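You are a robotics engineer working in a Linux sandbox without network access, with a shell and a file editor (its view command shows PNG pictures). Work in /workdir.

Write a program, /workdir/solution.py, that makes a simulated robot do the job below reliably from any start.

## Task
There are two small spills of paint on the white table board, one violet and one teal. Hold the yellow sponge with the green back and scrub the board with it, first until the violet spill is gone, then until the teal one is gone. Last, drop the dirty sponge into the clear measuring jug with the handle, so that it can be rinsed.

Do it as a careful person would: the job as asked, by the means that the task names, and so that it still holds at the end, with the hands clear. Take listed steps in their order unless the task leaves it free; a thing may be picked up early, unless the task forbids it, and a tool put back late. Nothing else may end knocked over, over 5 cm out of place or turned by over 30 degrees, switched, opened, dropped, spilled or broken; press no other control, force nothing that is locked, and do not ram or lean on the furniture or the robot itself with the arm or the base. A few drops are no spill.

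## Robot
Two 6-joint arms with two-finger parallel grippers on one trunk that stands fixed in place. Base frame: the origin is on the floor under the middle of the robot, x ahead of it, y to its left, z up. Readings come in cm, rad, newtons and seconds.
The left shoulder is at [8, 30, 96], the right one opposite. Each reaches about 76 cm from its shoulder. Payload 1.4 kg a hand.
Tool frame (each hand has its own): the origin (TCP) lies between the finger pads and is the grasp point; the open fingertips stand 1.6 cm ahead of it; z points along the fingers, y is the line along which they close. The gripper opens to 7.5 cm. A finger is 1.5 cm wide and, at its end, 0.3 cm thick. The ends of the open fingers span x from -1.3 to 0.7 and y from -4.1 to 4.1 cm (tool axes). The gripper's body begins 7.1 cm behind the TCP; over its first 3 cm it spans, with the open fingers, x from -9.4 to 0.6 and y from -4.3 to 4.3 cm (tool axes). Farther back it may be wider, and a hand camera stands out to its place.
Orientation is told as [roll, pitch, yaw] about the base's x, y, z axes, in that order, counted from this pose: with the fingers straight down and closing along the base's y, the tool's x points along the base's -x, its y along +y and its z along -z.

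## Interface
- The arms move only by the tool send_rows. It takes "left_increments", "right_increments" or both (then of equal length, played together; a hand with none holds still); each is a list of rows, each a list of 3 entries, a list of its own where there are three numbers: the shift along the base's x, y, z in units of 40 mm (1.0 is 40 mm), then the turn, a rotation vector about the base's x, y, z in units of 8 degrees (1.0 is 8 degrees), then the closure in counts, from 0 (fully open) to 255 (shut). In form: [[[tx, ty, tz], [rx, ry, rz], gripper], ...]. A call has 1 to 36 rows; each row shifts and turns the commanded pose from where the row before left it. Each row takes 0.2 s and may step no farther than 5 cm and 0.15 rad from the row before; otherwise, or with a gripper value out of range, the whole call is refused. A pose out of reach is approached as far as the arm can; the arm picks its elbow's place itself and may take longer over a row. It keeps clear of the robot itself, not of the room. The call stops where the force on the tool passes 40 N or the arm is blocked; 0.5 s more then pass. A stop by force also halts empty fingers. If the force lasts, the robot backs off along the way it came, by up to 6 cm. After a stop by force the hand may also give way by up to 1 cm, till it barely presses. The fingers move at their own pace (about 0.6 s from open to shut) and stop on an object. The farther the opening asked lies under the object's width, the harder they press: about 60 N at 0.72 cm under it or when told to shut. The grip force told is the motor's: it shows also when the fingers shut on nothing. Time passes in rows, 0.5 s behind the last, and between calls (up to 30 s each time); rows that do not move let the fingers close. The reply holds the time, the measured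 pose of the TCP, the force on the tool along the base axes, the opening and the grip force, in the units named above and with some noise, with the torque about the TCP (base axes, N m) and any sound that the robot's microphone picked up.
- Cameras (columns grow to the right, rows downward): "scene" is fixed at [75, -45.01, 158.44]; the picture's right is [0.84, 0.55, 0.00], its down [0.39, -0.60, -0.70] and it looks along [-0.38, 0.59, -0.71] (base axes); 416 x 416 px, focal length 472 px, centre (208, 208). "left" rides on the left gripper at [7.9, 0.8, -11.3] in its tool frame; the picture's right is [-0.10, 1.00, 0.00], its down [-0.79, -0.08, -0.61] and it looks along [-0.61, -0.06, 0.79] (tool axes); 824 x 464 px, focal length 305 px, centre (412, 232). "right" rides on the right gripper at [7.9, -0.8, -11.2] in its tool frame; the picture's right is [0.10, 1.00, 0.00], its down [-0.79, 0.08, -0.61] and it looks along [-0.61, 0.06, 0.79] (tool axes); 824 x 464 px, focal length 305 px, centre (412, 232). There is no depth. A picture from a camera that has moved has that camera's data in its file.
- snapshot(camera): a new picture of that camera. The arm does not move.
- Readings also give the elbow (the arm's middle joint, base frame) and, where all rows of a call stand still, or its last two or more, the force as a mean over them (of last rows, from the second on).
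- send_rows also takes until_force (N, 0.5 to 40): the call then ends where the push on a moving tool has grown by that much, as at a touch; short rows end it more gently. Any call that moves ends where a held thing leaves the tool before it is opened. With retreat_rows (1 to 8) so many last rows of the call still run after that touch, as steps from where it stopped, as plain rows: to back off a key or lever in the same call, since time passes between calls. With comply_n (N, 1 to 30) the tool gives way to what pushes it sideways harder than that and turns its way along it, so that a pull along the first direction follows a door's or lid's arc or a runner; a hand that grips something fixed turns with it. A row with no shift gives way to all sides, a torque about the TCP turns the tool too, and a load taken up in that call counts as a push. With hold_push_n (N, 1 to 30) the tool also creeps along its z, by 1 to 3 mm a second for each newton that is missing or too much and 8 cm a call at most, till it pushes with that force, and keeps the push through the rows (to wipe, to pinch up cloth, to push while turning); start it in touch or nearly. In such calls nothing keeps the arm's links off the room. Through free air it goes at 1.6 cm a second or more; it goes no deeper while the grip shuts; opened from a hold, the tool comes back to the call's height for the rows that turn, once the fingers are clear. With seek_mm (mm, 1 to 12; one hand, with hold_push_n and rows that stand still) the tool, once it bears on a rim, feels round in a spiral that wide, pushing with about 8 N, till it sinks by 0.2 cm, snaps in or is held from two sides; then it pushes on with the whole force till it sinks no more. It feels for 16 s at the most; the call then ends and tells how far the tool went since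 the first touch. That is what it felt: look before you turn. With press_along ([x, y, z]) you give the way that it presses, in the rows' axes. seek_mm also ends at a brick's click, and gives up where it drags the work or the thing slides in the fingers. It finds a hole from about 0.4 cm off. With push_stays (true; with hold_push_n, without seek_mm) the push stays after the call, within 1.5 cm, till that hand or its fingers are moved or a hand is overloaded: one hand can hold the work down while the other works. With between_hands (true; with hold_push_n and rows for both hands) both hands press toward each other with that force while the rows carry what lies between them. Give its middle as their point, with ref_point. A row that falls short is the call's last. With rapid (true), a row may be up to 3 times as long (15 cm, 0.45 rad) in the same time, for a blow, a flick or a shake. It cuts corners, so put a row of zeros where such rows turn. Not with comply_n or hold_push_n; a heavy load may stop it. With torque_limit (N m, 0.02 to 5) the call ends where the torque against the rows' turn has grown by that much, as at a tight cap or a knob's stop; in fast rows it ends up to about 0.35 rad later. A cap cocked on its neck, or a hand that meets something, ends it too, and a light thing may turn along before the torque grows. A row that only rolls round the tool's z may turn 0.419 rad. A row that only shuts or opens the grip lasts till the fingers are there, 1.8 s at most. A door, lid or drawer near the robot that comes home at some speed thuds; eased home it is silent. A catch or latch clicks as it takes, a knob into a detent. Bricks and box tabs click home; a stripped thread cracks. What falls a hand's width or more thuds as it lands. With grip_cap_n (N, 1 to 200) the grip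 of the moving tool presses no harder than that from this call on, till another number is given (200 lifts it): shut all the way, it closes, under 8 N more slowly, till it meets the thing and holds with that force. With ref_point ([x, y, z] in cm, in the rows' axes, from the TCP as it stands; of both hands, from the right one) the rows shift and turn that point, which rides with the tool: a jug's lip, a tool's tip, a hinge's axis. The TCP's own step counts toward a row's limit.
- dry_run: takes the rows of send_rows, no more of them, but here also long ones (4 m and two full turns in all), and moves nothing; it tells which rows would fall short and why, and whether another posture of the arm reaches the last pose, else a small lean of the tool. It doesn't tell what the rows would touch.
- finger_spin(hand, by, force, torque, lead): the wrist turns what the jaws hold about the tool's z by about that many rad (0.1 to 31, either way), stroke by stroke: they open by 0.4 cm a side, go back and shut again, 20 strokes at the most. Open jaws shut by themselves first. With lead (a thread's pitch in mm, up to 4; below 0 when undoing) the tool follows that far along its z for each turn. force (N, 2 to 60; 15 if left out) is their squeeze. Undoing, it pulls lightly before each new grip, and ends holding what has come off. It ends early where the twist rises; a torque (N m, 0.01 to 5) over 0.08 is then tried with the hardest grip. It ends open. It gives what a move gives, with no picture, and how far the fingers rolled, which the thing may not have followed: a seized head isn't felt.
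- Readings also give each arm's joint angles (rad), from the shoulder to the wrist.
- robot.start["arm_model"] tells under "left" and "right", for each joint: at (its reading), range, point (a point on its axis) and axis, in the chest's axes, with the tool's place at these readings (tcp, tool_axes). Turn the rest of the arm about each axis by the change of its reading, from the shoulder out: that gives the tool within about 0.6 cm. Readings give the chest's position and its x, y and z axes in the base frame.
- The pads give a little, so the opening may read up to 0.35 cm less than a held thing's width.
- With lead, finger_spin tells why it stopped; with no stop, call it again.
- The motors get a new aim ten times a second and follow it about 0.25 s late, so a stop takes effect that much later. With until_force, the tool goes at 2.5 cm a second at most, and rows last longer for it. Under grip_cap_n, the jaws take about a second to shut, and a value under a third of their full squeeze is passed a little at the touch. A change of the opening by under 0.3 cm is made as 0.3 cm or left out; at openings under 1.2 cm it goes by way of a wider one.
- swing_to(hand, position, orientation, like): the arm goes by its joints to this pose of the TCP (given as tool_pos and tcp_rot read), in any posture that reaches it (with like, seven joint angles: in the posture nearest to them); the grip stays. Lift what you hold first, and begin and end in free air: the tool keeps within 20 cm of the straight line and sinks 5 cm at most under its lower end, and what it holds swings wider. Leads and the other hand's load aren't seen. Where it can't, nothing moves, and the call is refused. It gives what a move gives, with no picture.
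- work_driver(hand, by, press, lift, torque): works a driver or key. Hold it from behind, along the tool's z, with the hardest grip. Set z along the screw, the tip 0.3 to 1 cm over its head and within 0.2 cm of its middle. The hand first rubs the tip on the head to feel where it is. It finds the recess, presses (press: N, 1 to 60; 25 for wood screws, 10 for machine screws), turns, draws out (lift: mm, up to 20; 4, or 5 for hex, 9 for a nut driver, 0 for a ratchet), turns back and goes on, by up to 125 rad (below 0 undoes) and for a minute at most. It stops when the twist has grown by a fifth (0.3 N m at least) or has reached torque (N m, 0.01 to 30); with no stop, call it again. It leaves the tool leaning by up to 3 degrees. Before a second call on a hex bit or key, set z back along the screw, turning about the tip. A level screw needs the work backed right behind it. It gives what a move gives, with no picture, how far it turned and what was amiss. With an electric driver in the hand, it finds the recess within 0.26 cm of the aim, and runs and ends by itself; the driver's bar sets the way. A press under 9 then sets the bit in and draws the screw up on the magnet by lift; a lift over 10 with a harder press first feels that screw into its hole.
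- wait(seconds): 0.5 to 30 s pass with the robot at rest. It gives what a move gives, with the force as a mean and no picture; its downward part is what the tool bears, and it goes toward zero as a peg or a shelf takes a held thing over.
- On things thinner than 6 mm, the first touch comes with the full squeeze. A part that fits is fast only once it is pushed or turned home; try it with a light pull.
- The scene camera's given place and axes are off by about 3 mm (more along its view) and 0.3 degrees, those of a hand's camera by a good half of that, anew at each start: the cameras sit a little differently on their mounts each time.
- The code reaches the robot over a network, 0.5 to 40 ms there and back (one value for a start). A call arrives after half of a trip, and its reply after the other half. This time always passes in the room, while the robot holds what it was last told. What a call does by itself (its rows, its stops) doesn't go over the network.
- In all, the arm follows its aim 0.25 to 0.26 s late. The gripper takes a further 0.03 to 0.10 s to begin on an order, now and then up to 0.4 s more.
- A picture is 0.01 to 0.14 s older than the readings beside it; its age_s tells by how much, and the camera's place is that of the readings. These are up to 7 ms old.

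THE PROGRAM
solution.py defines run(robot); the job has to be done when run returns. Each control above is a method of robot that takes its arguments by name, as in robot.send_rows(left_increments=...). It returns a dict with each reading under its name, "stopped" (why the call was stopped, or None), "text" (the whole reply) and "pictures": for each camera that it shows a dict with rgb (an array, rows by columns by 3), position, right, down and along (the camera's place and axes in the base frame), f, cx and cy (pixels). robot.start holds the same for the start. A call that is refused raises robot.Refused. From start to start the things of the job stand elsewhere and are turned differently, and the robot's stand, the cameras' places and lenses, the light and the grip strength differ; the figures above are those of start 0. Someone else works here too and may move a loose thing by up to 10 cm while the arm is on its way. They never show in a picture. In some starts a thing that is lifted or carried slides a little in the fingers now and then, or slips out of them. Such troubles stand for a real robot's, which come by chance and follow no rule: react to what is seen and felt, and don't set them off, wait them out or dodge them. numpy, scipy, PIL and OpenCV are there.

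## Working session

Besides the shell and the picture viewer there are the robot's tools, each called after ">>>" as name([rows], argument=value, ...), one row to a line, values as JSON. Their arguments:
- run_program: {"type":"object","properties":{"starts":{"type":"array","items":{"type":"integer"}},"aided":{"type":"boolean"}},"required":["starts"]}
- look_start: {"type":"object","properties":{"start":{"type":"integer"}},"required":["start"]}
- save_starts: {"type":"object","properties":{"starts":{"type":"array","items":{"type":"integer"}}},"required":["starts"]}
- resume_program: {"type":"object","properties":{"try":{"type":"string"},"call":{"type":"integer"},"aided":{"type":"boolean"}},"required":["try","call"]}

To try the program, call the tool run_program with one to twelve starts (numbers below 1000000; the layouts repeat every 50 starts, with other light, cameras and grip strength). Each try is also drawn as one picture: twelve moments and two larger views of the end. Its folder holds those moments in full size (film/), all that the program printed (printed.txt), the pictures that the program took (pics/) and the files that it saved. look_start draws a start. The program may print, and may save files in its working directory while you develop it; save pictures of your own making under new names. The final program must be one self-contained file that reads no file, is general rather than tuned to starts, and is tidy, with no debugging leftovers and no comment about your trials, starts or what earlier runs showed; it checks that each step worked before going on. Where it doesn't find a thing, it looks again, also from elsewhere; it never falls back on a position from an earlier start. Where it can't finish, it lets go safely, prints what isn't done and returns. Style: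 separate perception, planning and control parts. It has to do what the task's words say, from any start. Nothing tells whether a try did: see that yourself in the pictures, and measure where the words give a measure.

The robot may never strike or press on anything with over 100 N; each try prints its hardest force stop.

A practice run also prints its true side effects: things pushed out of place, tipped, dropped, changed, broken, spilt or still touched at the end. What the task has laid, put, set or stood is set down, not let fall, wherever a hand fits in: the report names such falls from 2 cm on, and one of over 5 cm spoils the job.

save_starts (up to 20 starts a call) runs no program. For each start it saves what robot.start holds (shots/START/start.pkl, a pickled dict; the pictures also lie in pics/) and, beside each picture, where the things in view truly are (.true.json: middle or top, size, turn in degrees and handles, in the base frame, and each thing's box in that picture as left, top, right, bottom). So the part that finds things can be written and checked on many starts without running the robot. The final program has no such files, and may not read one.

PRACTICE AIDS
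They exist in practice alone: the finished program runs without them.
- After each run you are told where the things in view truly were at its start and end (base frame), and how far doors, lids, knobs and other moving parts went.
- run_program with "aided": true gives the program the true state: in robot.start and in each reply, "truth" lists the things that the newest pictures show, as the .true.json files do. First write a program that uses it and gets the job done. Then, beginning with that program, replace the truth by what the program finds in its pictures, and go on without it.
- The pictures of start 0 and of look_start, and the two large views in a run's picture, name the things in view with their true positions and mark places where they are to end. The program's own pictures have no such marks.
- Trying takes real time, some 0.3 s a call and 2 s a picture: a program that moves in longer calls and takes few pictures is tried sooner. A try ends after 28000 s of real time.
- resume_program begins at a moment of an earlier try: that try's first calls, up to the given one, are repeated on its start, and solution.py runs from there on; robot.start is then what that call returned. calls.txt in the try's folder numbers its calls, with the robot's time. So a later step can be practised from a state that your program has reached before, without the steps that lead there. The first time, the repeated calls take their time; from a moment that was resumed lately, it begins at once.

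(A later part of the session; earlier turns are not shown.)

```bash
cd /workdir && cat src/c_planning.py
```

```text
# ======================================================================================
# Planning
# ======================================================================================

BARRED = 1000.0         # the cost from which on a pose cannot be used
HOVER = 7.0             # how high above the board the hand and its load travel, at the least
CLUTTER_HEIGHT = 5.5    # how tall the other things near the work are taken to be
SCRUB_RADIUS, ROWS_PER_LAP = 4.5, 18
COMPASS = deg(np.arange(0, 360, 30))
DRAG_LENGTH, DRAG_OPENING = 9.0, 2.0
FINGERTIP = np.array([-0.6, 0.0, 1.6])
SQUEEZED_OUT = 0.6      # how far the pinch pushes the sponge along the fingers
FINGER_BALLS = np.array([[-0.3, 0.2, 0.9, 0.9], [-0.5, 0.5, -0.7, 1.1], [-0.6, 0.8, -2.4, 1.3],
                         [-0.7, 1.1, -4.3, 1.5], [-0.8, 1.3, -6.3, 1.8], [-2.6, 0.7, -2.4, 1.4],
                         [-4.2, 1.0, -4.9, 2.0], [-6.6, 1.0, -5.8, 1.7], [-8.5, 0.9, -6.9, 1.6]])
BODY_BALLS = np.array([[-1.2, y, -8.6, 2.3] for y in (-3.0, 0.0, 3.0)]
                      + [[-6.0, y, -8.8, 3.4] for y in (-2.0, 2.0)]
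                      + [[-4.3, 0.0, -12.5, 4.0], [-4.3, 0.0, -17.0, 4.0], [-10.0, 0.0, -16.6, 4.0],
                         [1.5, 0.0, -13.5, 1.6], [4.8, 0.0, -13.0, 1.6], [8.4, 0.0, -12.2, 2.2]])


def pinch_opening(sponge):
    """The opening that squashes the sponge to about half its width, for a firm hold."""
    return 1.04 * sponge.half[1]


def hand_balls(held=None, opening=OPEN):
    """Balls in tool axes that fill the hand, its camera and the sponge that it may hold."""
    finger = FINGER_BALLS + [0, (opening if held is None else pinch_opening(held)) / 2, 0, 0]
    balls = [BODY_BALLS, finger, finger * [1, -1, 1, 1]]
    if held is not None:
        middles = list(product(*(np.linspace(1 - half, half - 1, int(half) + 1) for half in held.half)))
        balls.append(np.column_stack([carry(held.frame, middles), np.full(len(middles), 1.45)]))
    return np.vstack(balls)


@dataclass(frozen=True)
class Sighting:
    """The directions, in a hand camera's axes, in which known places were seen."""
    angles: np.ndarray
    places: np.ndarray
    directions: np.ndarray


class Kinematics:
    """An arm's joints, with the offsets that make their readings agree with the world."""

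    def __init__(self, start, side):
        model = start["arm_model"][side]
        chest = pose(np.transpose(start["chest axes"]), start["chest position"])
        self.joints = [k for k, axis in enumerate(model["axis"]) if any(axis)]
        self.rest, self.limits, points, axes = (np.array(model[key], float)[self.joints]
                                                for key in ("at", "range", "point", "axis"))
        self.points, self.axes = carry(chest, points), unit(axes) @ chest[:3, :3].T
        self.tool = chest @ pose(np.transpose(model["tool_axes"]), model["tcp"])
        self.camera = np.linalg.inv(self.tool) @ camera_pose(start["pictures"][side])
        self.base, shoulder, elbow, forearm_end, side_joint, roll_joint = self.points
        wrist = roll_joint + self.axes[5] * ((side_joint - roll_joint) @ self.axes[5])
        self.wrist = carry(np.linalg.inv(self.tool), wrist)
        self.shoulder = complex(np.hypot(*(shoulder - self.base)[:2]), (shoulder - self.base)[2])
        self.lengths = np.linalg.norm(np.diff([shoulder, elbow, forearm_end, wrist], axis=0), axis=1)
        self.signs = np.sign(self.axes[range(6), [2, 1, 1, 1, 0, 2]])
        self.zeros = self.rest - self.signs * self.posture(self.tool)
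        self.limits[2, 0] = self.zeros[2] + 0.2         # the elbow is kept from straightening
        self.offsets, self.shift, self.sightings = np.zeros(6), np.zeros(3), []

    def posture(self, tool):
        """Azimuth, shoulder, elbow bend and the three wrist angles for a pose of the tool.

        The bend is negative where the pose is out of reach.
        """
        upper, fore, link = self.lengths
        wrist = carry(tool, self.wrist) - self.base
        azimuth = np.arctan2(wrist[1], wrist[0])
        hand = hand_axes(0.0, 0.0) @ tool[:3, :3].T @ turn(UP * azimuth)
        pitch, side, roll = (np.arctan2(hand[2, 0], hand[2, 2]), -np.arcsin(np.clip(hand[2, 1], -1, 1)),
                             np.arctan2(hand[0, 1], hand[1, 1]))
        reach = complex(np.hypot(*wrist[:2]), wrist[2]) + 1j * link * np.exp(-1j * pitch) - self.shoulder
        cosine = (abs(reach) ** 2 - upper ** 2 - fore ** 2) / (2 * upper * fore)
        bend = np.arccos(max(cosine, -1.0)) if cosine < 1 else 1 - cosine
        shoulder = -np.angle(reach) - np.angle(upper + fore * np.exp(1j * bend))
        return np.array([azimuth, shoulder, bend, pitch - shoulder - bend, side, roll])

    def solve(self, tool):
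        """The joint readings at which the tool truly has this pose."""
        unshifted = pose(tool[:3, :3], tool[:3, 3] - self.shift)
        return self.zeros + self.signs * self.posture(unshifted) - self.offsets

    def margin(self, tool):
        """The least angle that a joint has left at this pose; negative when out of range."""
        angles = self.solve(tool)
        return min(np.min(angles - self.limits[:, 0]), np.min(self.limits[:, 1] - angles),
                   angles[2] + self.offsets[2] - self.limits[2, 0])

    def links(self, angles):
        frames = [np.eye(4)]
        for point, axis, angle in zip(self.points, self.axes, angles - self.rest):
            spin = turn(axis * angle)
            frames.append(frames[-1] @ pose(spin, point - spin @ point))
        return frames[1:]

    def read_pose(self, angles):
        """The tool's pose as the robot itself reckons it."""
        return self.links(angles)[-1] @ self.tool

    def true_pose(self, angles):
        return moved(self.read_pose(angles + self.offsets), self.shift)

    def balls(self, angles, held=None):
        """Balls that fill the whole arm."""
        joints = [carry(link, point) + self.shift
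                  for link, point in zip(self.links(angles + self.offsets), self.points)]
        middles = np.vstack([np.linspace(a, b, 7) for a, b in zip(joints[1:3], joints[2:4])])
        return np.vstack([np.column_stack([middles, np.full(len(middles), 5.0)]),
                          carry_balls(self.true_pose(angles), hand_balls(held))])

    def calibrate(self, sightings):
        """Fit the joint offsets and a small shift of the base to all that was sighted so far."""
        self.sightings += sightings
        spread = np.repeat([deg(3.5), 0.7], [6, 3])

        def misfit(values):
            self.offsets, self.shift = values[:6], values[6:]
            errors = [values / spread]
            for sighting in self.sightings:
                camera = self.true_pose(sighting.angles) @ self.camera
                local = carry(np.linalg.inv(camera), sighting.places)
                noise = deg(0.3) + 0.15 / np.linalg.norm(local, axis=1, keepdims=True)
                errors.append(((unit(local) - sighting.directions) / noise).ravel())
            return np.concatenate(errors)

        misfit(least_squares(misfit, np.zeros(9), loss="soft_l1", f_scale=2.0, x_scale=spread).x)


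@dataclass(frozen=True)
class Plan:
    cost: float
    tool: np.ndarray
    sponge: Sponge = None       # for a grasp: the sponge, with x along the hand's heading
    radii: np.ndarray = None    # for scrubbing: the room to move, round the COMPASS
    shift: np.ndarray = None    # for dragging: the way to go


def cheapest(plans):
    return min(plans, key=lambda plan: plan.cost)


def shortfall(value, ample):
    return BARRED * (1 - value / ample) if value < 0 else max(0.0, 1 - value / ample) ** 2


def backed_off(tool, distance):
    return moved(tool, -distance * tool[:3, 2])


def grasp_pose(sponge, tilt, lean=0.0):
    depth = 0.8 if sponge.half[2] < 2 else 1.8
    return sponge.frame @ pose(hand_axes(0.0, tilt, lean), UP * (sponge.half[2] - depth))


def held_in(tool, sponge, forward=SQUEEZED_OUT):
    """The sponge in tool axes once the pads have centred it, squared it and pushed it forward."""
    inside = np.linalg.inv(tool) @ sponge.frame
    along, across = unit(inside[:3, 0] * [1, 0, 1]), np.array([0.0, 1.0, 0.0])
    axes = np.column_stack([along, across, np.cross(along, across)])
    return replace(sponge, frame=pose(axes, inside[:3, 3] * [1, 0, 1] + [0, 0, forward]))


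def holding_over(held, place, yaw, height=0.0):
    """The tool's pose that holds the sponge level at this height above a place."""
    return pose(turn(UP * yaw), on_board(place, held.half[2] + height)) @ np.linalg.inv(held.frame)


def spiral(plan):
    """Poses that rub on the spot first, then sweep ever wider and come back in."""
    laps = np.linspace(0, 9, 9 * ROWS_PER_LAP + 1)
    angles = 2 * np.pi * laps
    room = np.interp(angles, COMPASS, plan.radii, period=2 * np.pi)
    radii = SCRUB_RADIUS * np.interp(laps, [0, 0.5, 2, 5, 7.5, 8.7, 9], [0, 0.45, 0.55, 1, 1, 0.5, 0])
    return [moved(plan.tool, shift) for shift in np.minimum(radii, room)[:, None] * heading(angles)]


class Planner:
    """Chooses poses for one arm that it can reach and that keep clear of the jug and the clutter."""

    def __init__(self, kinematics, jug, clutter):
        self.kinematics, self.jug, self.clutter = kinematics, jug, clutter

    def bearing(self, place):
        towards = place[:2] - self.kinematics.base[:2]
        return np.arctan2(towards[1], towards[0])

    def room_from_clutter(self, balls):
        low = balls[balls[:, 2] - balls[:, 3] < BOARD_Z + CLUTTER_HEIGHT]
        return np.min(cdist(low[:, :2], self.clutter) - low[:, 3:], initial=np.inf)

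    def is_cramped(self, grasp):
        return grasp.cost >= BARRED or self.room_from_clutter(carry_balls(grasp.tool, hand_balls())) < 0

    def risk(self, tool, balls, gap=0.5):
        """The cost of a pose by how near it comes to the joints' limits, the board and the things."""
        balls = carry_balls(tool, balls)
        body = balls[:len(BODY_BALLS)]
        cost = shortfall(self.kinematics.margin(tool), 0.3)
        cost += 3 * np.clip(1 - self.room_from_clutter(balls) / 1.5, 0, 3) ** 2
        cost += shortfall(np.min(body[:, 2] - body[:, 3]) - BOARD_Z - 2.0, 2.0)
        if self.jug is not None:
            room = np.min(cdist(balls[:, :3], self.jug.surface).min(1) - balls[:, 3])
            cost += 2 * shortfall(room - gap, 3.0)
        return cost

    def route(self, start, goal, held, over_jug):
        """Waypoints to the goal: straight if that is safe, else higher and nearer to the robot."""
        balls, low, high = hand_balls(held), BOARD_Z + HOVER - 1, RIM_Z + 3

        def lifted(tool, floor, pull=0.0):
            lowest = np.min(carry(tool, balls[:, :3])[:, 2] - balls[:, 3])
            return moved(tool, UP * max(floor - lowest, 0.0) - pull * heading(self.bearing(tool[:3, 3])))

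        def cost(waypoints):
            legs = [interpolate(*ends, 3.0, 0.2) for ends in zip([start] + waypoints, waypoints)]
            return sum(0.1 + self.risk(tool, balls, 1.5) for leg in legs for tool in leg)

        routes = []
        for floor, pull in product([high] if over_jug else [low, RIM_Z - 3, high], (0.0, 5.0, 12.0)):
            first, last = lifted(start, floor, pull), lifted(goal, floor, pull)
            routes += [[first, last, goal], [first, lifted(goal, low), goal]]
            if not over_jug:
                routes.append([lifted(start, low), last, goal])
        return min(routes, key=cost)

    def calibration_poses(self, sponge):
        """Poses from which the hand camera sees the sponge closely, from different sides."""
        poses = []
        for yaw, tilt, lean in deg([[0, 25, 0], [45, 25, 0], [0, 12, 20], [0, 42, 0], [0, 12, -20],
                                    [-45, 25, 0], [0, 0, 0]]):
            axes = hand_axes(self.bearing(sponge.centre) + yaw, tilt, lean)
            options = [pose(axes, sponge.centre + axes @ [1.5, 0.0, -back]) for back in (13, 17, 21, 26)]
            poses += [tool for tool in options if self.risk(tool, hand_balls(), 3.0) < BARRED][:1]
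        return poses

    def grasp(self, sponge, use):
        """The best grasp across the sponge; use(held) is the cost of working with that hold."""
        plans, balls = [], hand_balls()

        def option(side, tilt, lean):
            tool = grasp_pose(side, tilt, lean)
            risk = sum(self.risk(backed_off(tool, back), balls) for back in (0, 4, 9))
            return Plan(risk + 4 * abs(tilt - deg(23)) + (lean / deg(6)) ** 2, tool, side)

        sides = [sponge.turned(angle) for angle in deg([0, 90, 180, 270])]
        for tilt, side in product(deg([18, 24, 30, 36]), [s for s in sides if 2 * s.half[1] < OPEN]):
            best = cheapest(option(side, tilt, lean) for lean in deg([0, -5, 5, -10, 10]))
            if best.cost < BARRED:
                best = replace(best, cost=best.cost + use(held_in(grasp_pose(side, tilt), side)))
            plans.append(best)
        return cheapest(plans)

    def drag(self, sponge, goal):
        """The fingertips' pose on top of the sponge, and the shift that draws it into the open."""
        obstacles = np.vstack([self.jug.surface[:, :2], self.clutter])

        def worth(shift):
            places = (sponge.centre + np.outer([0.3, 0.6, 1.0], shift))[:, :2]
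            room = np.minimum(cdist(places, obstacles).min(1), 9.0)
            return room.sum() - 0.5 * np.linalg.norm(places[-1] - goal)

        shift = max(DRAG_LENGTH * heading(deg(np.arange(0, 360, 15))), key=worth)
        plans, balls = [], hand_balls(opening=DRAG_OPENING)
        # Pressed on its trailing half, the sponge slides; pressed farther ahead, it may roll over.
        for ahead, swing, tilt in product((-0.35, 0.0, 0.35), deg(np.arange(-90, 91, 15)),
                                          deg([10, 20, 30, 40, 50])):
            touch = sponge.centre + UP * sponge.half[2] + ahead * sponge.half[:2].min() * unit(shift)
            axes = hand_axes(self.bearing(touch) + swing, tilt)
            tool = pose(axes, touch - axes @ FINGERTIP)
            cost = sum(self.risk(moved(tool, way), balls) for way in (0, shift / 2, shift, UP * 6))
            cost += 12 * (ahead + 0.35) + abs(swing) + 2 * abs(tilt - deg(25))
            plans.append(Plan(cost, tool, shift=shift))
        return cheapest(plans)

    def free_run(self, tool, balls, way):
        """How far the scrubbing hand may go that way."""
        return next((length for length in np.arange(SCRUB_RADIUS, 0, -0.75)
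                     if self.risk(moved(tool, length * way), balls, 1.8) < BARRED), 0.0)

    def scrub(self, held, place):
        """The pose on or just beside the place that leaves the sponge the most room to circle."""
        surface, balls, best = self.jug.surface[:, :2], hand_balls(held), Plan(BARRED, None)
        ways_out = (unit(place - surface[np.linalg.norm(surface - place, axis=1).argmin()]),
                    -heading(self.bearing(place))[:2])
        shifts = [np.zeros(2)] + [distance * way for distance in (1.2, 2.4, 4.0) for way in ways_out]
        for shift, swing in product(shifts, deg([0, 20, -20, 40, -40, 65, -65, 90, -90])):
            cost = shift @ shift + abs(swing)
            tool = holding_over(held, place + shift, self.bearing(place) + swing)
            if cost < best.cost:
                cost += self.risk(tool, balls, 1.2) + self.risk(moved(tool, UP * 4), balls, 1.2)
            if cost < best.cost:
                radii = np.array([self.free_run(tool, balls, way) for way in heading(COMPASS)])
                cost += np.mean((SCRUB_RADIUS - radii) ** 2)
                best = cheapest([best, Plan(cost, tool, radii=radii)])
        return best

    def inspection(self, held, site, places, scene_eye):
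        """A pose over one of the places from which the hand and scene cameras see the site."""
        grid = square_grid(site, 8.0, 2.0).reshape(-1, 2)
        points = on_board(grid[np.linalg.norm(grid - site, axis=1) <= 8.0])
        plans, balls = [], hand_balls(held)
        for place, swing in product(places, deg([0, 25, -25, 50, -50, 75, -75])):
            tool = holding_over(held, place, self.bearing(place) + swing, HOVER + 2)
            camera = tool @ self.kinematics.camera
            local = carry(np.linalg.inv(camera), points)
            arm = self.kinematics.balls(self.kinematics.solve(tool), held) + [0, 0, 0, 0.5]
            by_hand = (np.all(np.abs(local[:, :2]) < local[:, 2:] * [1.25, 0.7], axis=1)
                       & ~sight_blocked(camera[:3, 3], unit(points - camera[:3, 3]), arm))
            by_scene = ~sight_blocked(scene_eye, unit(points - scene_eye), arm + [0, 0, 0, 1.5])
            plans.append(Plan(self.risk(tool, balls, 2.0) + 8 * np.mean(~by_hand) + 3 * np.mean(~by_scene)
                              + np.linalg.norm(local, axis=1).mean() / 10 + 0.3 * abs(swing), tool))
        return cheapest(plans)

    def drop(self, held):
        """The pose that holds the sponge steeply, with its lower end in the jug's mouth."""
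        plans, balls = [], hand_balls()
        for swing, tilt, dip in product(deg([0, 12, -12, 24, -24, 36, -36]), deg(np.arange(50, 95, 8)),
                                        (2.0, 0.8, -0.5)):
            axes = hand_axes(self.bearing(self.jug.axis) + swing, tilt)
            corners = held.corners @ axes.T
            lower_end = corners[np.argsort(corners[:, 2])[:4]]
            aim = 0.6 * corners.mean(0) + 0.4 * lower_end.mean(0)
            tool = pose(axes, [*(self.jug.axis - aim[:2]), RIM_Z - dip - corners[:, 2].min()])
            footprint = np.linalg.norm((corners - corners.mean(0))[:, :2], axis=1).max()
            plans.append(Plan(self.risk(tool, balls, 1.0) + self.risk(moved(tool, UP * 5), balls)
                              + 3 * footprint - 0.5 * dip + abs(swing) - 13, tool))
        return cheapest(plans)
```

```bash
cd /workdir && head -c 29000 src/d_control.py
```

```text
# ======================================================================================
# Control
# ======================================================================================

ROW_SHIFT, ROW_TURN, MOST_ROWS = 4.0, deg(8), 36
STILL = (np.zeros(3), np.zeros(3))
PRESS = 1.5             # how far the soft arm is sent beyond the board, for a push of some 5 N
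MOST_RUBS, MOST_SLIPS, MOST_DRAGS, MOST_ROUNDS, MOST_STEPS_DOWN = 8, 6, 4, 16, 30
LEAST_GRIP = 2.5        # finger force, in N, under which the hand is empty
LOOKOUTS = ((30.0, 42.0, 106.0, 20.0, 45.0),        # x, |y|, z, inward yaw and tilt of a hand
            (34.0, 54.0, 106.0, 20.0, 45.0),
            (38.0, 26.0, 110.0, 15.0, 35.0))


class Rig:
    """The robot with its latest readings, its two arms and its scene camera."""

    def __init__(self, robot):
        self.robot, self.readings = robot, robot.start
        self.arms = [Arm(self, side) for side in ("right", "left")]
        self.scene_pose = camera_pose(robot.start["pictures"]["scene"])

    def picture(self, camera):
        return self.robot.snapshot(camera=camera)["pictures"][camera]

    def balls(self, viewer=None):
        """Balls round both arms, with room for error except on the arm that is looking."""
        return np.vstack([arm.kinematics.balls(arm.angles, arm.held)
                          + [0, 0, 0, 0.2 if arm is viewer else 1.5] for arm in self.arms])

    def look(self):
        return View(self.picture("scene"), self.scene_pose, self.balls())


class Arm:
    """Moves one arm. Its joints are soft, so every move starts from where it measurably is."""

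    def __init__(self, rig, side):
        self.rig, self.side = rig, side
        self.kinematics = Kinematics(rig.readings, side)
        self.opening = OPEN
        self.held = None            # the sponge in tool axes
        self.calibrated = False

    @property
    def angles(self):
        return np.array(self.rig.readings[f"{self.side}_joint angles"])[self.kinematics.joints]

    @property
    def pose(self):
        return self.kinematics.true_pose(self.angles)

    @property
    def feels_sponge(self):
        return self.held is not None and self.rig.readings[f"{self.side}_finger_force"] >= LEAST_GRIP

    def view_of(self, picture):
        return View(picture, self.pose @ self.kinematics.camera, self.rig.balls(self))

    def look(self):
        return self.view_of(self.rig.picture(self.side))

    def send(self, steps):
        closure = round(255 * (1 - self.opening / OPEN))
        rows = [[(shift / ROW_SHIFT).tolist(), (spin / ROW_TURN).tolist(), closure]
                for shift, spin in steps]
        for first in range(0, len(rows), MOST_ROWS):
            reply = self.rig.robot.send_rows(**{f"{self.side}_increments": rows[first:first + MOST_ROWS]})
            self.rig.readings = reply
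            if reply["stopped"]:
                kind = Slip if "left the tool" in reply["stopped"] else Setback
                raise kind(f"the {self.side} arm {reply['stopped']}")

    def trace(self, waypoints, pace):
        """Make the same moves as lead from the first waypoint on, at most pace cm to a row."""
        poses = [self.kinematics.read_pose(self.kinematics.solve(waypoint)) for waypoint in waypoints]
        path = poses[:1]
        for goal in poses[1:]:
            if goal is poses[-1] or not is_near(path[-1], goal, 0.01, 0.001):
                path += interpolate(path[-1], goal, pace, 0.12)
        self.send([step_between(*pair) for pair in zip(path, path[1:])] + [STILL])

    def follow(self, waypoints, pace=3.0):
        self.trace([self.pose] + waypoints, pace)

    def reach(self, goal, pace=1.0, tolerance=0.25):
        """Go straight to the goal and make up for what friction leaves of the way."""
        for _ in range(4):
            if is_near(self.pose, goal, tolerance, tolerance * deg(5)):
                break
            self.follow([goal], pace)

    def pinch(self, held):
        self.held, self.opening = held, pinch_opening(held)
        for _ in range(4):
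            with suppress(Slip):
                self.send([STILL] * 4)
                break
        self.steady_grip()

    def steady_grip(self):
        """Ask for the opening that the fingers have, since a correction is taken for a slip."""
        if self.feels_sponge:
            opening = self.rig.readings[f"{self.side}_opening"]
            self.opening = min(opening + 0.08, pinch_opening(self.held) + 0.5)

    def release(self):
        self.held = None
        if self.opening < OPEN:
            self.opening = OPEN
            self.send([STILL] * 5)

    def gets_through(self, move, *arguments):
        """Make a move that presses on the sponge, and tell whether it ran to its end.

        The sponge can give so much that the robot stops as for a slip, and that takes the push off.
        """
        try:
            move(*arguments)
            return True
        except Slip:
            if not self.feels_sponge:
                raise
            return False
        finally:
            self.steady_grip()

    def touch_down(self, tool, press):
        """Lower the hand to about this pose, until the arm has given way by press cm."""
        self.reach(moved(tool, UP * 4), tolerance=0.5)
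        self.follow([moved(tool, UP * 1.5)], 0.8)
        given = 0.0
        for _ in range(MOST_STEPS_DOWN):
            height = self.pose[2, 3]
            if height < tool[2, 3] - 2.5:
                break
            done = self.gets_through(self.send, [(-0.5 * UP, np.zeros(3))])
            given = max(given + 0.5 - (height - self.pose[2, 3]), 0.0) if done else 0.0
            if given >= press:
                return
        raise Setback("the hand does not come to bear on the board")

    def wipe(self, path):
        """Go along the path with the push that was built up, and renew the push after a stop."""
        start, *path = path
        while path:
            lap = path[:ROWS_PER_LAP]
            if self.gets_through(self.trace, [start] + lap, 2.5):
                start, path = lap[-1], path[len(lap):]
            else:
                reached = np.argmin([np.linalg.norm((tool - self.pose)[:2, 3]) for tool in lap])
                start = moved(self.pose, UP * (lap[0][2, 3] + PRESS - self.pose[2, 3]))
                path = path[reached + 1:]


@dataclass
class Chore:
    """The work on one spill."""
    spill: Spill
    lookout: tuple = (None, None)   # the arm and the pose from which the place is inspected
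    before: list = None             # the views from there before any scrubbing
    rubbed: tuple = ()              # the places that were scrubbed so far
    remains: list = None            # what was left at the last inspection
    clean: bool = False


class Job:
    """The steps of the job, what is known of the table, and how far the work has got."""

    def __init__(self, robot):
        self.rig = Rig(robot)
        self.sponge = self.jug = None
        self.sponge_home = None     # where the sponge was found first
        self.clutter = np.zeros((0, 2))
        self.drags = 0
        self.chores = {}            # by colour
        self.dirty = list(COLOURS)  # the colours whose turn is not over
        self.rinsing = False        # the sponge lies in the jug

    @property
    def spills(self):
        return [chore.spill for chore in self.chores.values()]

    # ---- Moving about ----

    def planner(self, arm):
        return Planner(arm.kinematics, self.jug, self.clutter)

    def travel(self, arm, goal, over_jug=False):
        if not is_near(arm.pose, goal, 1.5, deg(6)):
            arm.follow(self.planner(arm).route(arm.pose, goal, arm.held, over_jug))

    def rise(self, arm, height):
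        arm.follow([moved(arm.pose, UP * height)], 1.5)

    def get_clear(self, arm):
        """Lift a hand that is down at the board or the jug."""
        tcp = arm.pose[:3, 3]
        at_jug = self.jug is not None and np.linalg.norm(tcp[:2] - self.jug.axis) < JUG_RIM_RADIUS
        if tcp[2] < (RIM_Z if at_jug else BOARD_Z) + HOVER:
            self.rise(arm, HOVER + 1)

    def park(self, lookout=LOOKOUTS[0]):
        x, y, z, yaw, tilt = lookout
        for arm in self.rig.arms:
            outward = np.sign(arm.kinematics.base[1])
            self.travel(arm, pose(hand_axes(-outward * deg(yaw), deg(tilt)), (x, outward * y, z)))

    # ---- Looking ----

    def sightings(self, arm, view):
        """The bearings of the sponge and the puddles in a hand view, for calibration."""
        known, seen = [], []
        sponge = self.sponge and track_sponge(view, self.sponge)
        if sponge:
            known, seen = list(self.sponge.corners), list(sponge.corners)
        for colour, chore in self.chores.items():
            again = chore.before is None and chore.spill.whole and find_spill(view, colour)
            if again and again.whole and np.linalg.norm(again.centre - chore.spill.centre) < 12:
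                known.append(on_board(chore.spill.centre))
                seen.append(on_board(again.centre))
        if not known:
            return []
        return [Sighting(arm.angles, np.array(known), unit(carry(np.linalg.inv(view.frame), seen)))]

    def glance(self):
        """Note the spills before anything moves. A better view replaces these notes later."""
        scene = self.rig.look()
        for colour in COLOURS:
            spill = find_spill(scene, colour)
            if spill and spill.whole:
                self.chores[colour] = Chore(replace(spill, whole=False))

    def note_things(self, view):
        self.sponge = self.sponge or find_sponge(view)
        for colour in self.dirty:
            chore = self.chores.get(colour)
            if chore is None or not (chore.spill.whole or chore.before):
                spill = find_spill(view, colour)
                if spill and (spill.whole or chore is None):
                    self.chores[colour] = Chore(spill)

    def sponge_in_jug(self, views):
        self.jug = find_jug(views) or self.jug
        return is_sponge_in_jug(views, self.jug)

    def follow_jug(self, arm, scene):
        """Look for the jug past the working arm, note it if it was moved, and tell if it was seen."""
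        idle = next(other for other in self.rig.arms if other is not arm)
        seen = find_jug([scene, idle.look()], self.jug.axis)
        if seen and np.linalg.norm(seen.axis - self.jug.axis) > 1.2:
            self.jug = seen
        return seen is not None

    def survey(self):
        """Find all things, with the arms out of the way; look from elsewhere for what is missing."""
        self.sponge = None
        for lookout in LOOKOUTS:
            self.park(lookout)
            scene = self.rig.look()
            pictures = {arm: self.rig.picture(arm.side) for arm in self.rig.arms}
            views = [arm.view_of(pictures[arm]) for arm in pictures]
            if not self.dirty and self.sponge_in_jug([scene] + views):
                self.rinsing = True
                return
            self.note_things(scene)
            for arm, view in zip(pictures, views):
                arm.kinematics.calibrate(self.sightings(arm, view))
            views = [arm.view_of(pictures[arm]) for arm in pictures]
            for view in views:
                self.note_things(view)
            jug = find_jug([scene] + views)
            self.jug = jug or self.jug
            found = {"sponge": self.sponge, "jug": jug}
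            found.update({f"{colour} spill": self.chores.get(colour) for colour in self.dirty})
            missing = [name for name, thing in found.items() if thing is None]
            if not missing:
                if self.sponge_home is None:
                    self.sponge_home = self.sponge.centre[:2]
                self.clutter = find_clutter([scene] + views, self.sponge, self.spills)
                return
        raise Setback("cannot find the " + " and the ".join(missing))

    def calibrate(self, arm):
        """Look at the sponge from several sides, and make sure that it lay still meanwhile."""
        sponge, sightings = self.sponge, []
        for tool in self.planner(arm).calibration_poses(sponge):
            self.travel(arm, tool)
            sightings += self.sightings(arm, arm.look())
        self.survey()
        if np.linalg.norm(self.sponge.corners[:, None] - sponge.corners, axis=2).min(1).max() > 0.8:
            raise Setback("the sponge was moved")
        if len(sightings) < 3:
            raise Setback("the hand camera does not get a good look at the sponge")
        arm.kinematics.calibrate(sightings)
        arm.calibrated = True

    # ---- Holding the sponge ----

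    def choose(self, planning):
        """The arm whose plan is the cheapest, calibrated if the plan can be used, and that plan."""
        while True:
            plans = {arm: planning(arm, self.sponge) for arm in self.rig.arms}
            arm = min(plans, key=lambda each: plans[each].cost + 2 * (not each.calibrated))
            if arm.calibrated or plans[arm].cost >= BARRED:
                return arm, plans[arm]
            self.calibrate(arm)

    def plan_grasp(self, arm, sponge):
        """The grasp that serves the remaining steps best, the earlier ones above all."""
        planner, costs = self.planner(arm), {}

        def use(held):
            key = np.ptp(held.corners, axis=0).round(1).tobytes()
            if key not in costs:
                steps = [planner.scrub(held, self.chores[colour].spill.centre) for colour in self.dirty]
                steps.append(planner.drop(held))
                costs[key] = sum(min(step.cost, BARRED / 2 / 3 ** k) for k, step in enumerate(steps))
            return costs[key]

        return planner.grasp(sponge, use)

    def drag_clear(self):
        """Draw the sponge out of a cramped place with the fingertips, towards the spills' middle."""
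        self.drags += 1
        goal = np.mean([spill.centre for spill in self.spills], axis=0)
        arm, plan = self.choose(lambda each, sponge: self.planner(each).drag(sponge, goal))
        if plan.cost >= BARRED:
            raise Setback("no hand can touch the sponge")
        arm.opening = DRAG_OPENING
        self.travel(arm, moved(plan.tool, UP * HOVER))
        arm.touch_down(plan.tool, PRESS)
        arm.follow([moved(arm.pose, plan.shift)], 0.8)
        self.rise(arm, HOVER)
        arm.release()

    def pick_up(self, arm, plan):
        if plan.cost >= BARRED:
            raise Setback("no hand can get at the sponge")
        sponge = self.close_in(arm, plan)
        arm.pinch(held_in(arm.pose, sponge))

    def close_in(self, arm, plan):
        """Bring the open fingers round the sponge, steering by the hand camera."""
        grip, sponge = np.linalg.inv(plan.sponge.frame) @ plan.tool, plan.sponge
        self.travel(arm, backed_off(plan.tool, 10))
        self.follow_jug(arm, self.rig.look())
        if self.planner(arm).risk(plan.tool, hand_balls(), -1.0) >= BARRED:
            raise Setback("the jug was moved into the hand's way")
        for back, tolerance in ((10, 9.0), (6.5, 1.0), (4, 0.3), (1.8, 0.45), (0, 0.7)):
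            for _ in range(4):
                arm.reach(backed_off(sponge.frame @ grip, back), tolerance=0.5 if back > 5 else 0.2)
                sponge = track_sponge(arm.look(), sponge, 0.7)
                if sponge is None or not is_near(sponge.frame, plan.sponge.frame, 3.5, deg(18)):
                    raise Setback("the sponge is not where it was")
                if abs((np.linalg.inv(arm.pose) @ sponge.frame @ grip)[1, 3]) < tolerance:
                    break
            else:
                raise Setback("the fingers do not line up with the sponge")
        return sponge

    def check_hold(self, arm):
        """Make sure that the sponge is well in the hand, and follow it where it has slid a little."""
        view = arm.look()
        seen = arm.feels_sponge and track_sponge(view, arm.held.carried(arm.pose), 0.65)
        if not seen:
            raise Setback("the sponge is not properly in the hand")
        held = held_in(arm.pose, seen, forward=-0.55)       # its pinched waist makes it look farther
        if not is_near(held.frame, arm.held.frame, 0.7, deg(10)):
            arm.held = held
        if held.centre[2] - held.half[2] > 0.8 or abs(held.centre[0]) > 2.5:
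            raise Setback("the sponge has slid too far in the fingers")
        return view

    def put_down(self, arm):
        """Set the sponge on a free place of the board, from where it can be taken up well."""
        planner, balls = self.planner(arm), hand_balls(arm.held)
        cleaned = [chore.spill.centre for chore in self.chores.values() if chore.clean]
        plans = []
        for place, swing in product([self.sponge_home] + cleaned, deg([0, 45, -45, 90, -90])):
            tool = holding_over(arm.held, place, planner.bearing(place) + swing)
            cost = planner.risk(tool, balls, 1.5) + abs(swing)
            if cost < BARRED:
                grasps = [self.plan_grasp(each, arm.held.carried(tool)) for each in self.rig.arms]
                cost += min(cheapest(grasps).cost, BARRED) / 2
            plans.append(Plan(cost, tool))
        tool = cheapest(plans).tool
        self.travel(arm, moved(tool, UP * HOVER))
        arm.touch_down(tool, 0.6)

    def let_go(self):
        """Leave both hands open and clear of the board, with the sponge set down."""
        for arm in self.rig.arms:
            if arm.feels_sponge:
                with suppress(Setback, self.rig.robot.Refused):
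                    self.put_down(arm)
            with suppress(Setback, self.rig.robot.Refused):
                arm.release()
                self.get_clear(arm)

    # ---- Scrubbing ----

    def inspect(self, arm, chore):
        """Views of the spill's place by the hand and the scene camera, always from the same pose."""
        site = chore.spill.centre
        if chore.lookout[0] is not arm:
            ends = [self.sponge_home, self.jug.axis] + [spill.centre for spill in self.spills]
            places = [site + distance * unit(end - site) for end in ends for distance in (12, 16, 20)
                      if distance < np.linalg.norm(end - site) + 3]
            eye = self.rig.scene_pose[:3, 3]
            chore.lookout = (arm, self.planner(arm).inspection(arm.held, site, places or ends, eye).tool)
        self.travel(arm, chore.lookout[1])
        arm.reach(chore.lookout[1], tolerance=0.5)
        views = [self.check_hold(arm), self.rig.look()]
        self.follow_jug(arm, views[1])
        return views

    def plan_rub(self, arm, place):
        plan = self.planner(arm).scrub(arm.held, place)
        if plan.cost >= BARRED:
            raise Setback("this hold does not reach the paint")
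        return plan

    def rub(self, arm, place):
        self.travel(arm, moved(self.plan_rub(arm, place).tool, UP * HOVER))
        self.check_hold(arm)
        self.follow_jug(arm, self.rig.look())
        plan = self.plan_rub(arm, place)
        arm.touch_down(plan.tool, PRESS)
        arm.wipe(spiral(plan))
        self.rise(arm, HOVER + PRESS)

    def scrub(self, arm, colour):
        """Scrub the spill, then whatever is left of it, until the board is clean there."""
        chore = self.chores[colour]
        chore.before = chore.before or self.inspect(arm, chore)
        while not chore.clean and len(chore.rubbed) < MOST_RUBS:
            place = (chore.remains or [chore.spill])[0].centre
            if chore.remains and self.planner(arm).scrub(arm.held, place).cost >= BARRED:
                place = chore.spill.centre
            self.rub(arm, place)
            chore.rubbed += (place,)
            after = self.inspect(arm, chore)
            marks, in_sight = find_remains(chore.before, after, chore.spill, colour, self.jug)
            # A speck that stays as it is under the sponge is an old stain of the board.
            chore.remains = [mark for mark in marks if mark.radius > 0.6 or all(
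                np.linalg.norm(mark.centre - earlier) > 1.0 for earlier in chore.rubbed[1:])]
            chore.clean = not chore.remains and in_sight > 0.8
            if not chore.clean and len(chore.rubbed) % 3 == 0:
                raise Setback("this hold does not get the paint off")
        self.dirty.remove(colour)

    # ---- Dropping the sponge ----

    def drop(self, arm):
        """Hold the sponge into the jug's mouth, wherever the jug stands by then, and let go."""
        for _ in range(6):
            held, jug, plan = arm.held, self.jug, self.planner(arm).drop(arm.held)
            if plan.cost >= BARRED:
                raise Setback("this hold does not reach the jug")
            high = backed_off(moved(plan.tool, UP * 10), 4)
            self.travel(arm, high, over_jug=True)
            for tool in (high, moved(plan.tool, UP * 4), plan.tool):
                arm.reach(tool, tolerance=1.5 if tool is high else 0.35)
                if tool is not plan.tool:
                    self.check_hold(arm)
                if not self.follow_jug(arm, self.rig.look()):
                    raise Setback("the jug is not where it was")
                if arm.held is not held or self.jug is not jug:
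                    break
            else:
                arm.release()
                arm.follow([moved(plan.tool, UP * 4), high], 1.5)
                return
        raise Setback("the sponge and the jug do not line up")

    # ---- The whole job ----

    def use_sponge(self, arm):
        """Scrub and drop. After a slip the work goes on if the hold is still seen to be good."""
        for _ in range(MOST_SLIPS):
            with suppress(Slip):
                self.get_clear(arm)
                self.check_hold(arm)
                while self.dirty:
                    self.scrub(arm, self.dirty[0])
                self.drop(arm)
                return
        raise Setback("the sponge keeps slipping")

    def advance(self):
        self.survey()
        if self.rinsing:
            return
        arm, plan = self.choose(self.plan_grasp)
        if self.planner(arm).is_cramped(plan) and self.drags < MOST_DRAGS:
            self.drag_clear()
        else:
            self.pick_up(arm, plan)
            self.use_sponge(arm)

    def do(self):
        self.glance()
        for arm in self.rig.arms:
            with suppress(Setback):
                self.rise(arm, 14.0)
        for _ in range(MOST_ROUNDS):
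            try:
                self.advance()
            except (Setback, self.rig.robot.Refused) as trouble:
                print(f"Setback: {trouble}")
                self.let_go()
            if self.rinsing:
                return
        with suppress(Setback, self.rig.robot.Refused):
            self.park()


def run(robot):
    job = Job(robot)
    job.do()
    undone = [f"the {colour} spill is not seen to be gone" for colour in COLOURS
              if colour not in job.chores or not job.chores[colour].clean]
    undone += ["the sponge is not seen in the jug"] * (not job.rinsing)
    if undone:
        print("Not done: " + "; ".join(undone) + ".")
    else:
        print("Both spills are gone and the sponge is in the jug.")
```

```bash
cd /workdir && tail -c +29001 src/d_control.py; cat chk.py; md5sum solution.py
```

```text
# chk.py run... : first and last scene picture, and amplified darkening in the scene, right and left pictures
import sys
from devlib import *
rows=[]
for run in sys.argv[1:]:
    f=picfiles(run); L=lambda p: cv2.imread(p+'.png')
    sc=[p for p in f if p.endswith('scene')]; a,b=L(sc[1]),L(sc[-1]); 
    fa,fb=[np.log(cv2.GaussianBlur(x.astype(np.float32)+4,(0,0),0.8)) for x in(a,b)]
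    d=fb-fa; d-=np.median(d.reshape(-1,3),0)
    row=np.hstack([a,b,np.clip(170+d*600,0,255).astype(np.uint8)]); cv2.putText(row,run[4:],(5,20),0,0.7,(0,0,255),2); rows.append(row)
if len(rows)%2: rows.append(rows[0]*0)
im=np.vstack([np.hstack(rows[i:i+2]) for i in range(0,len(rows),2)])
cv2.imwrite('tmp/m.png',cv2.resize(im,None,fx=.75,fy=.75,interpolation=cv2.INTER_AREA))
7aae1cbfafdbe8f0d790c45e07a0fbef  solution.py
```

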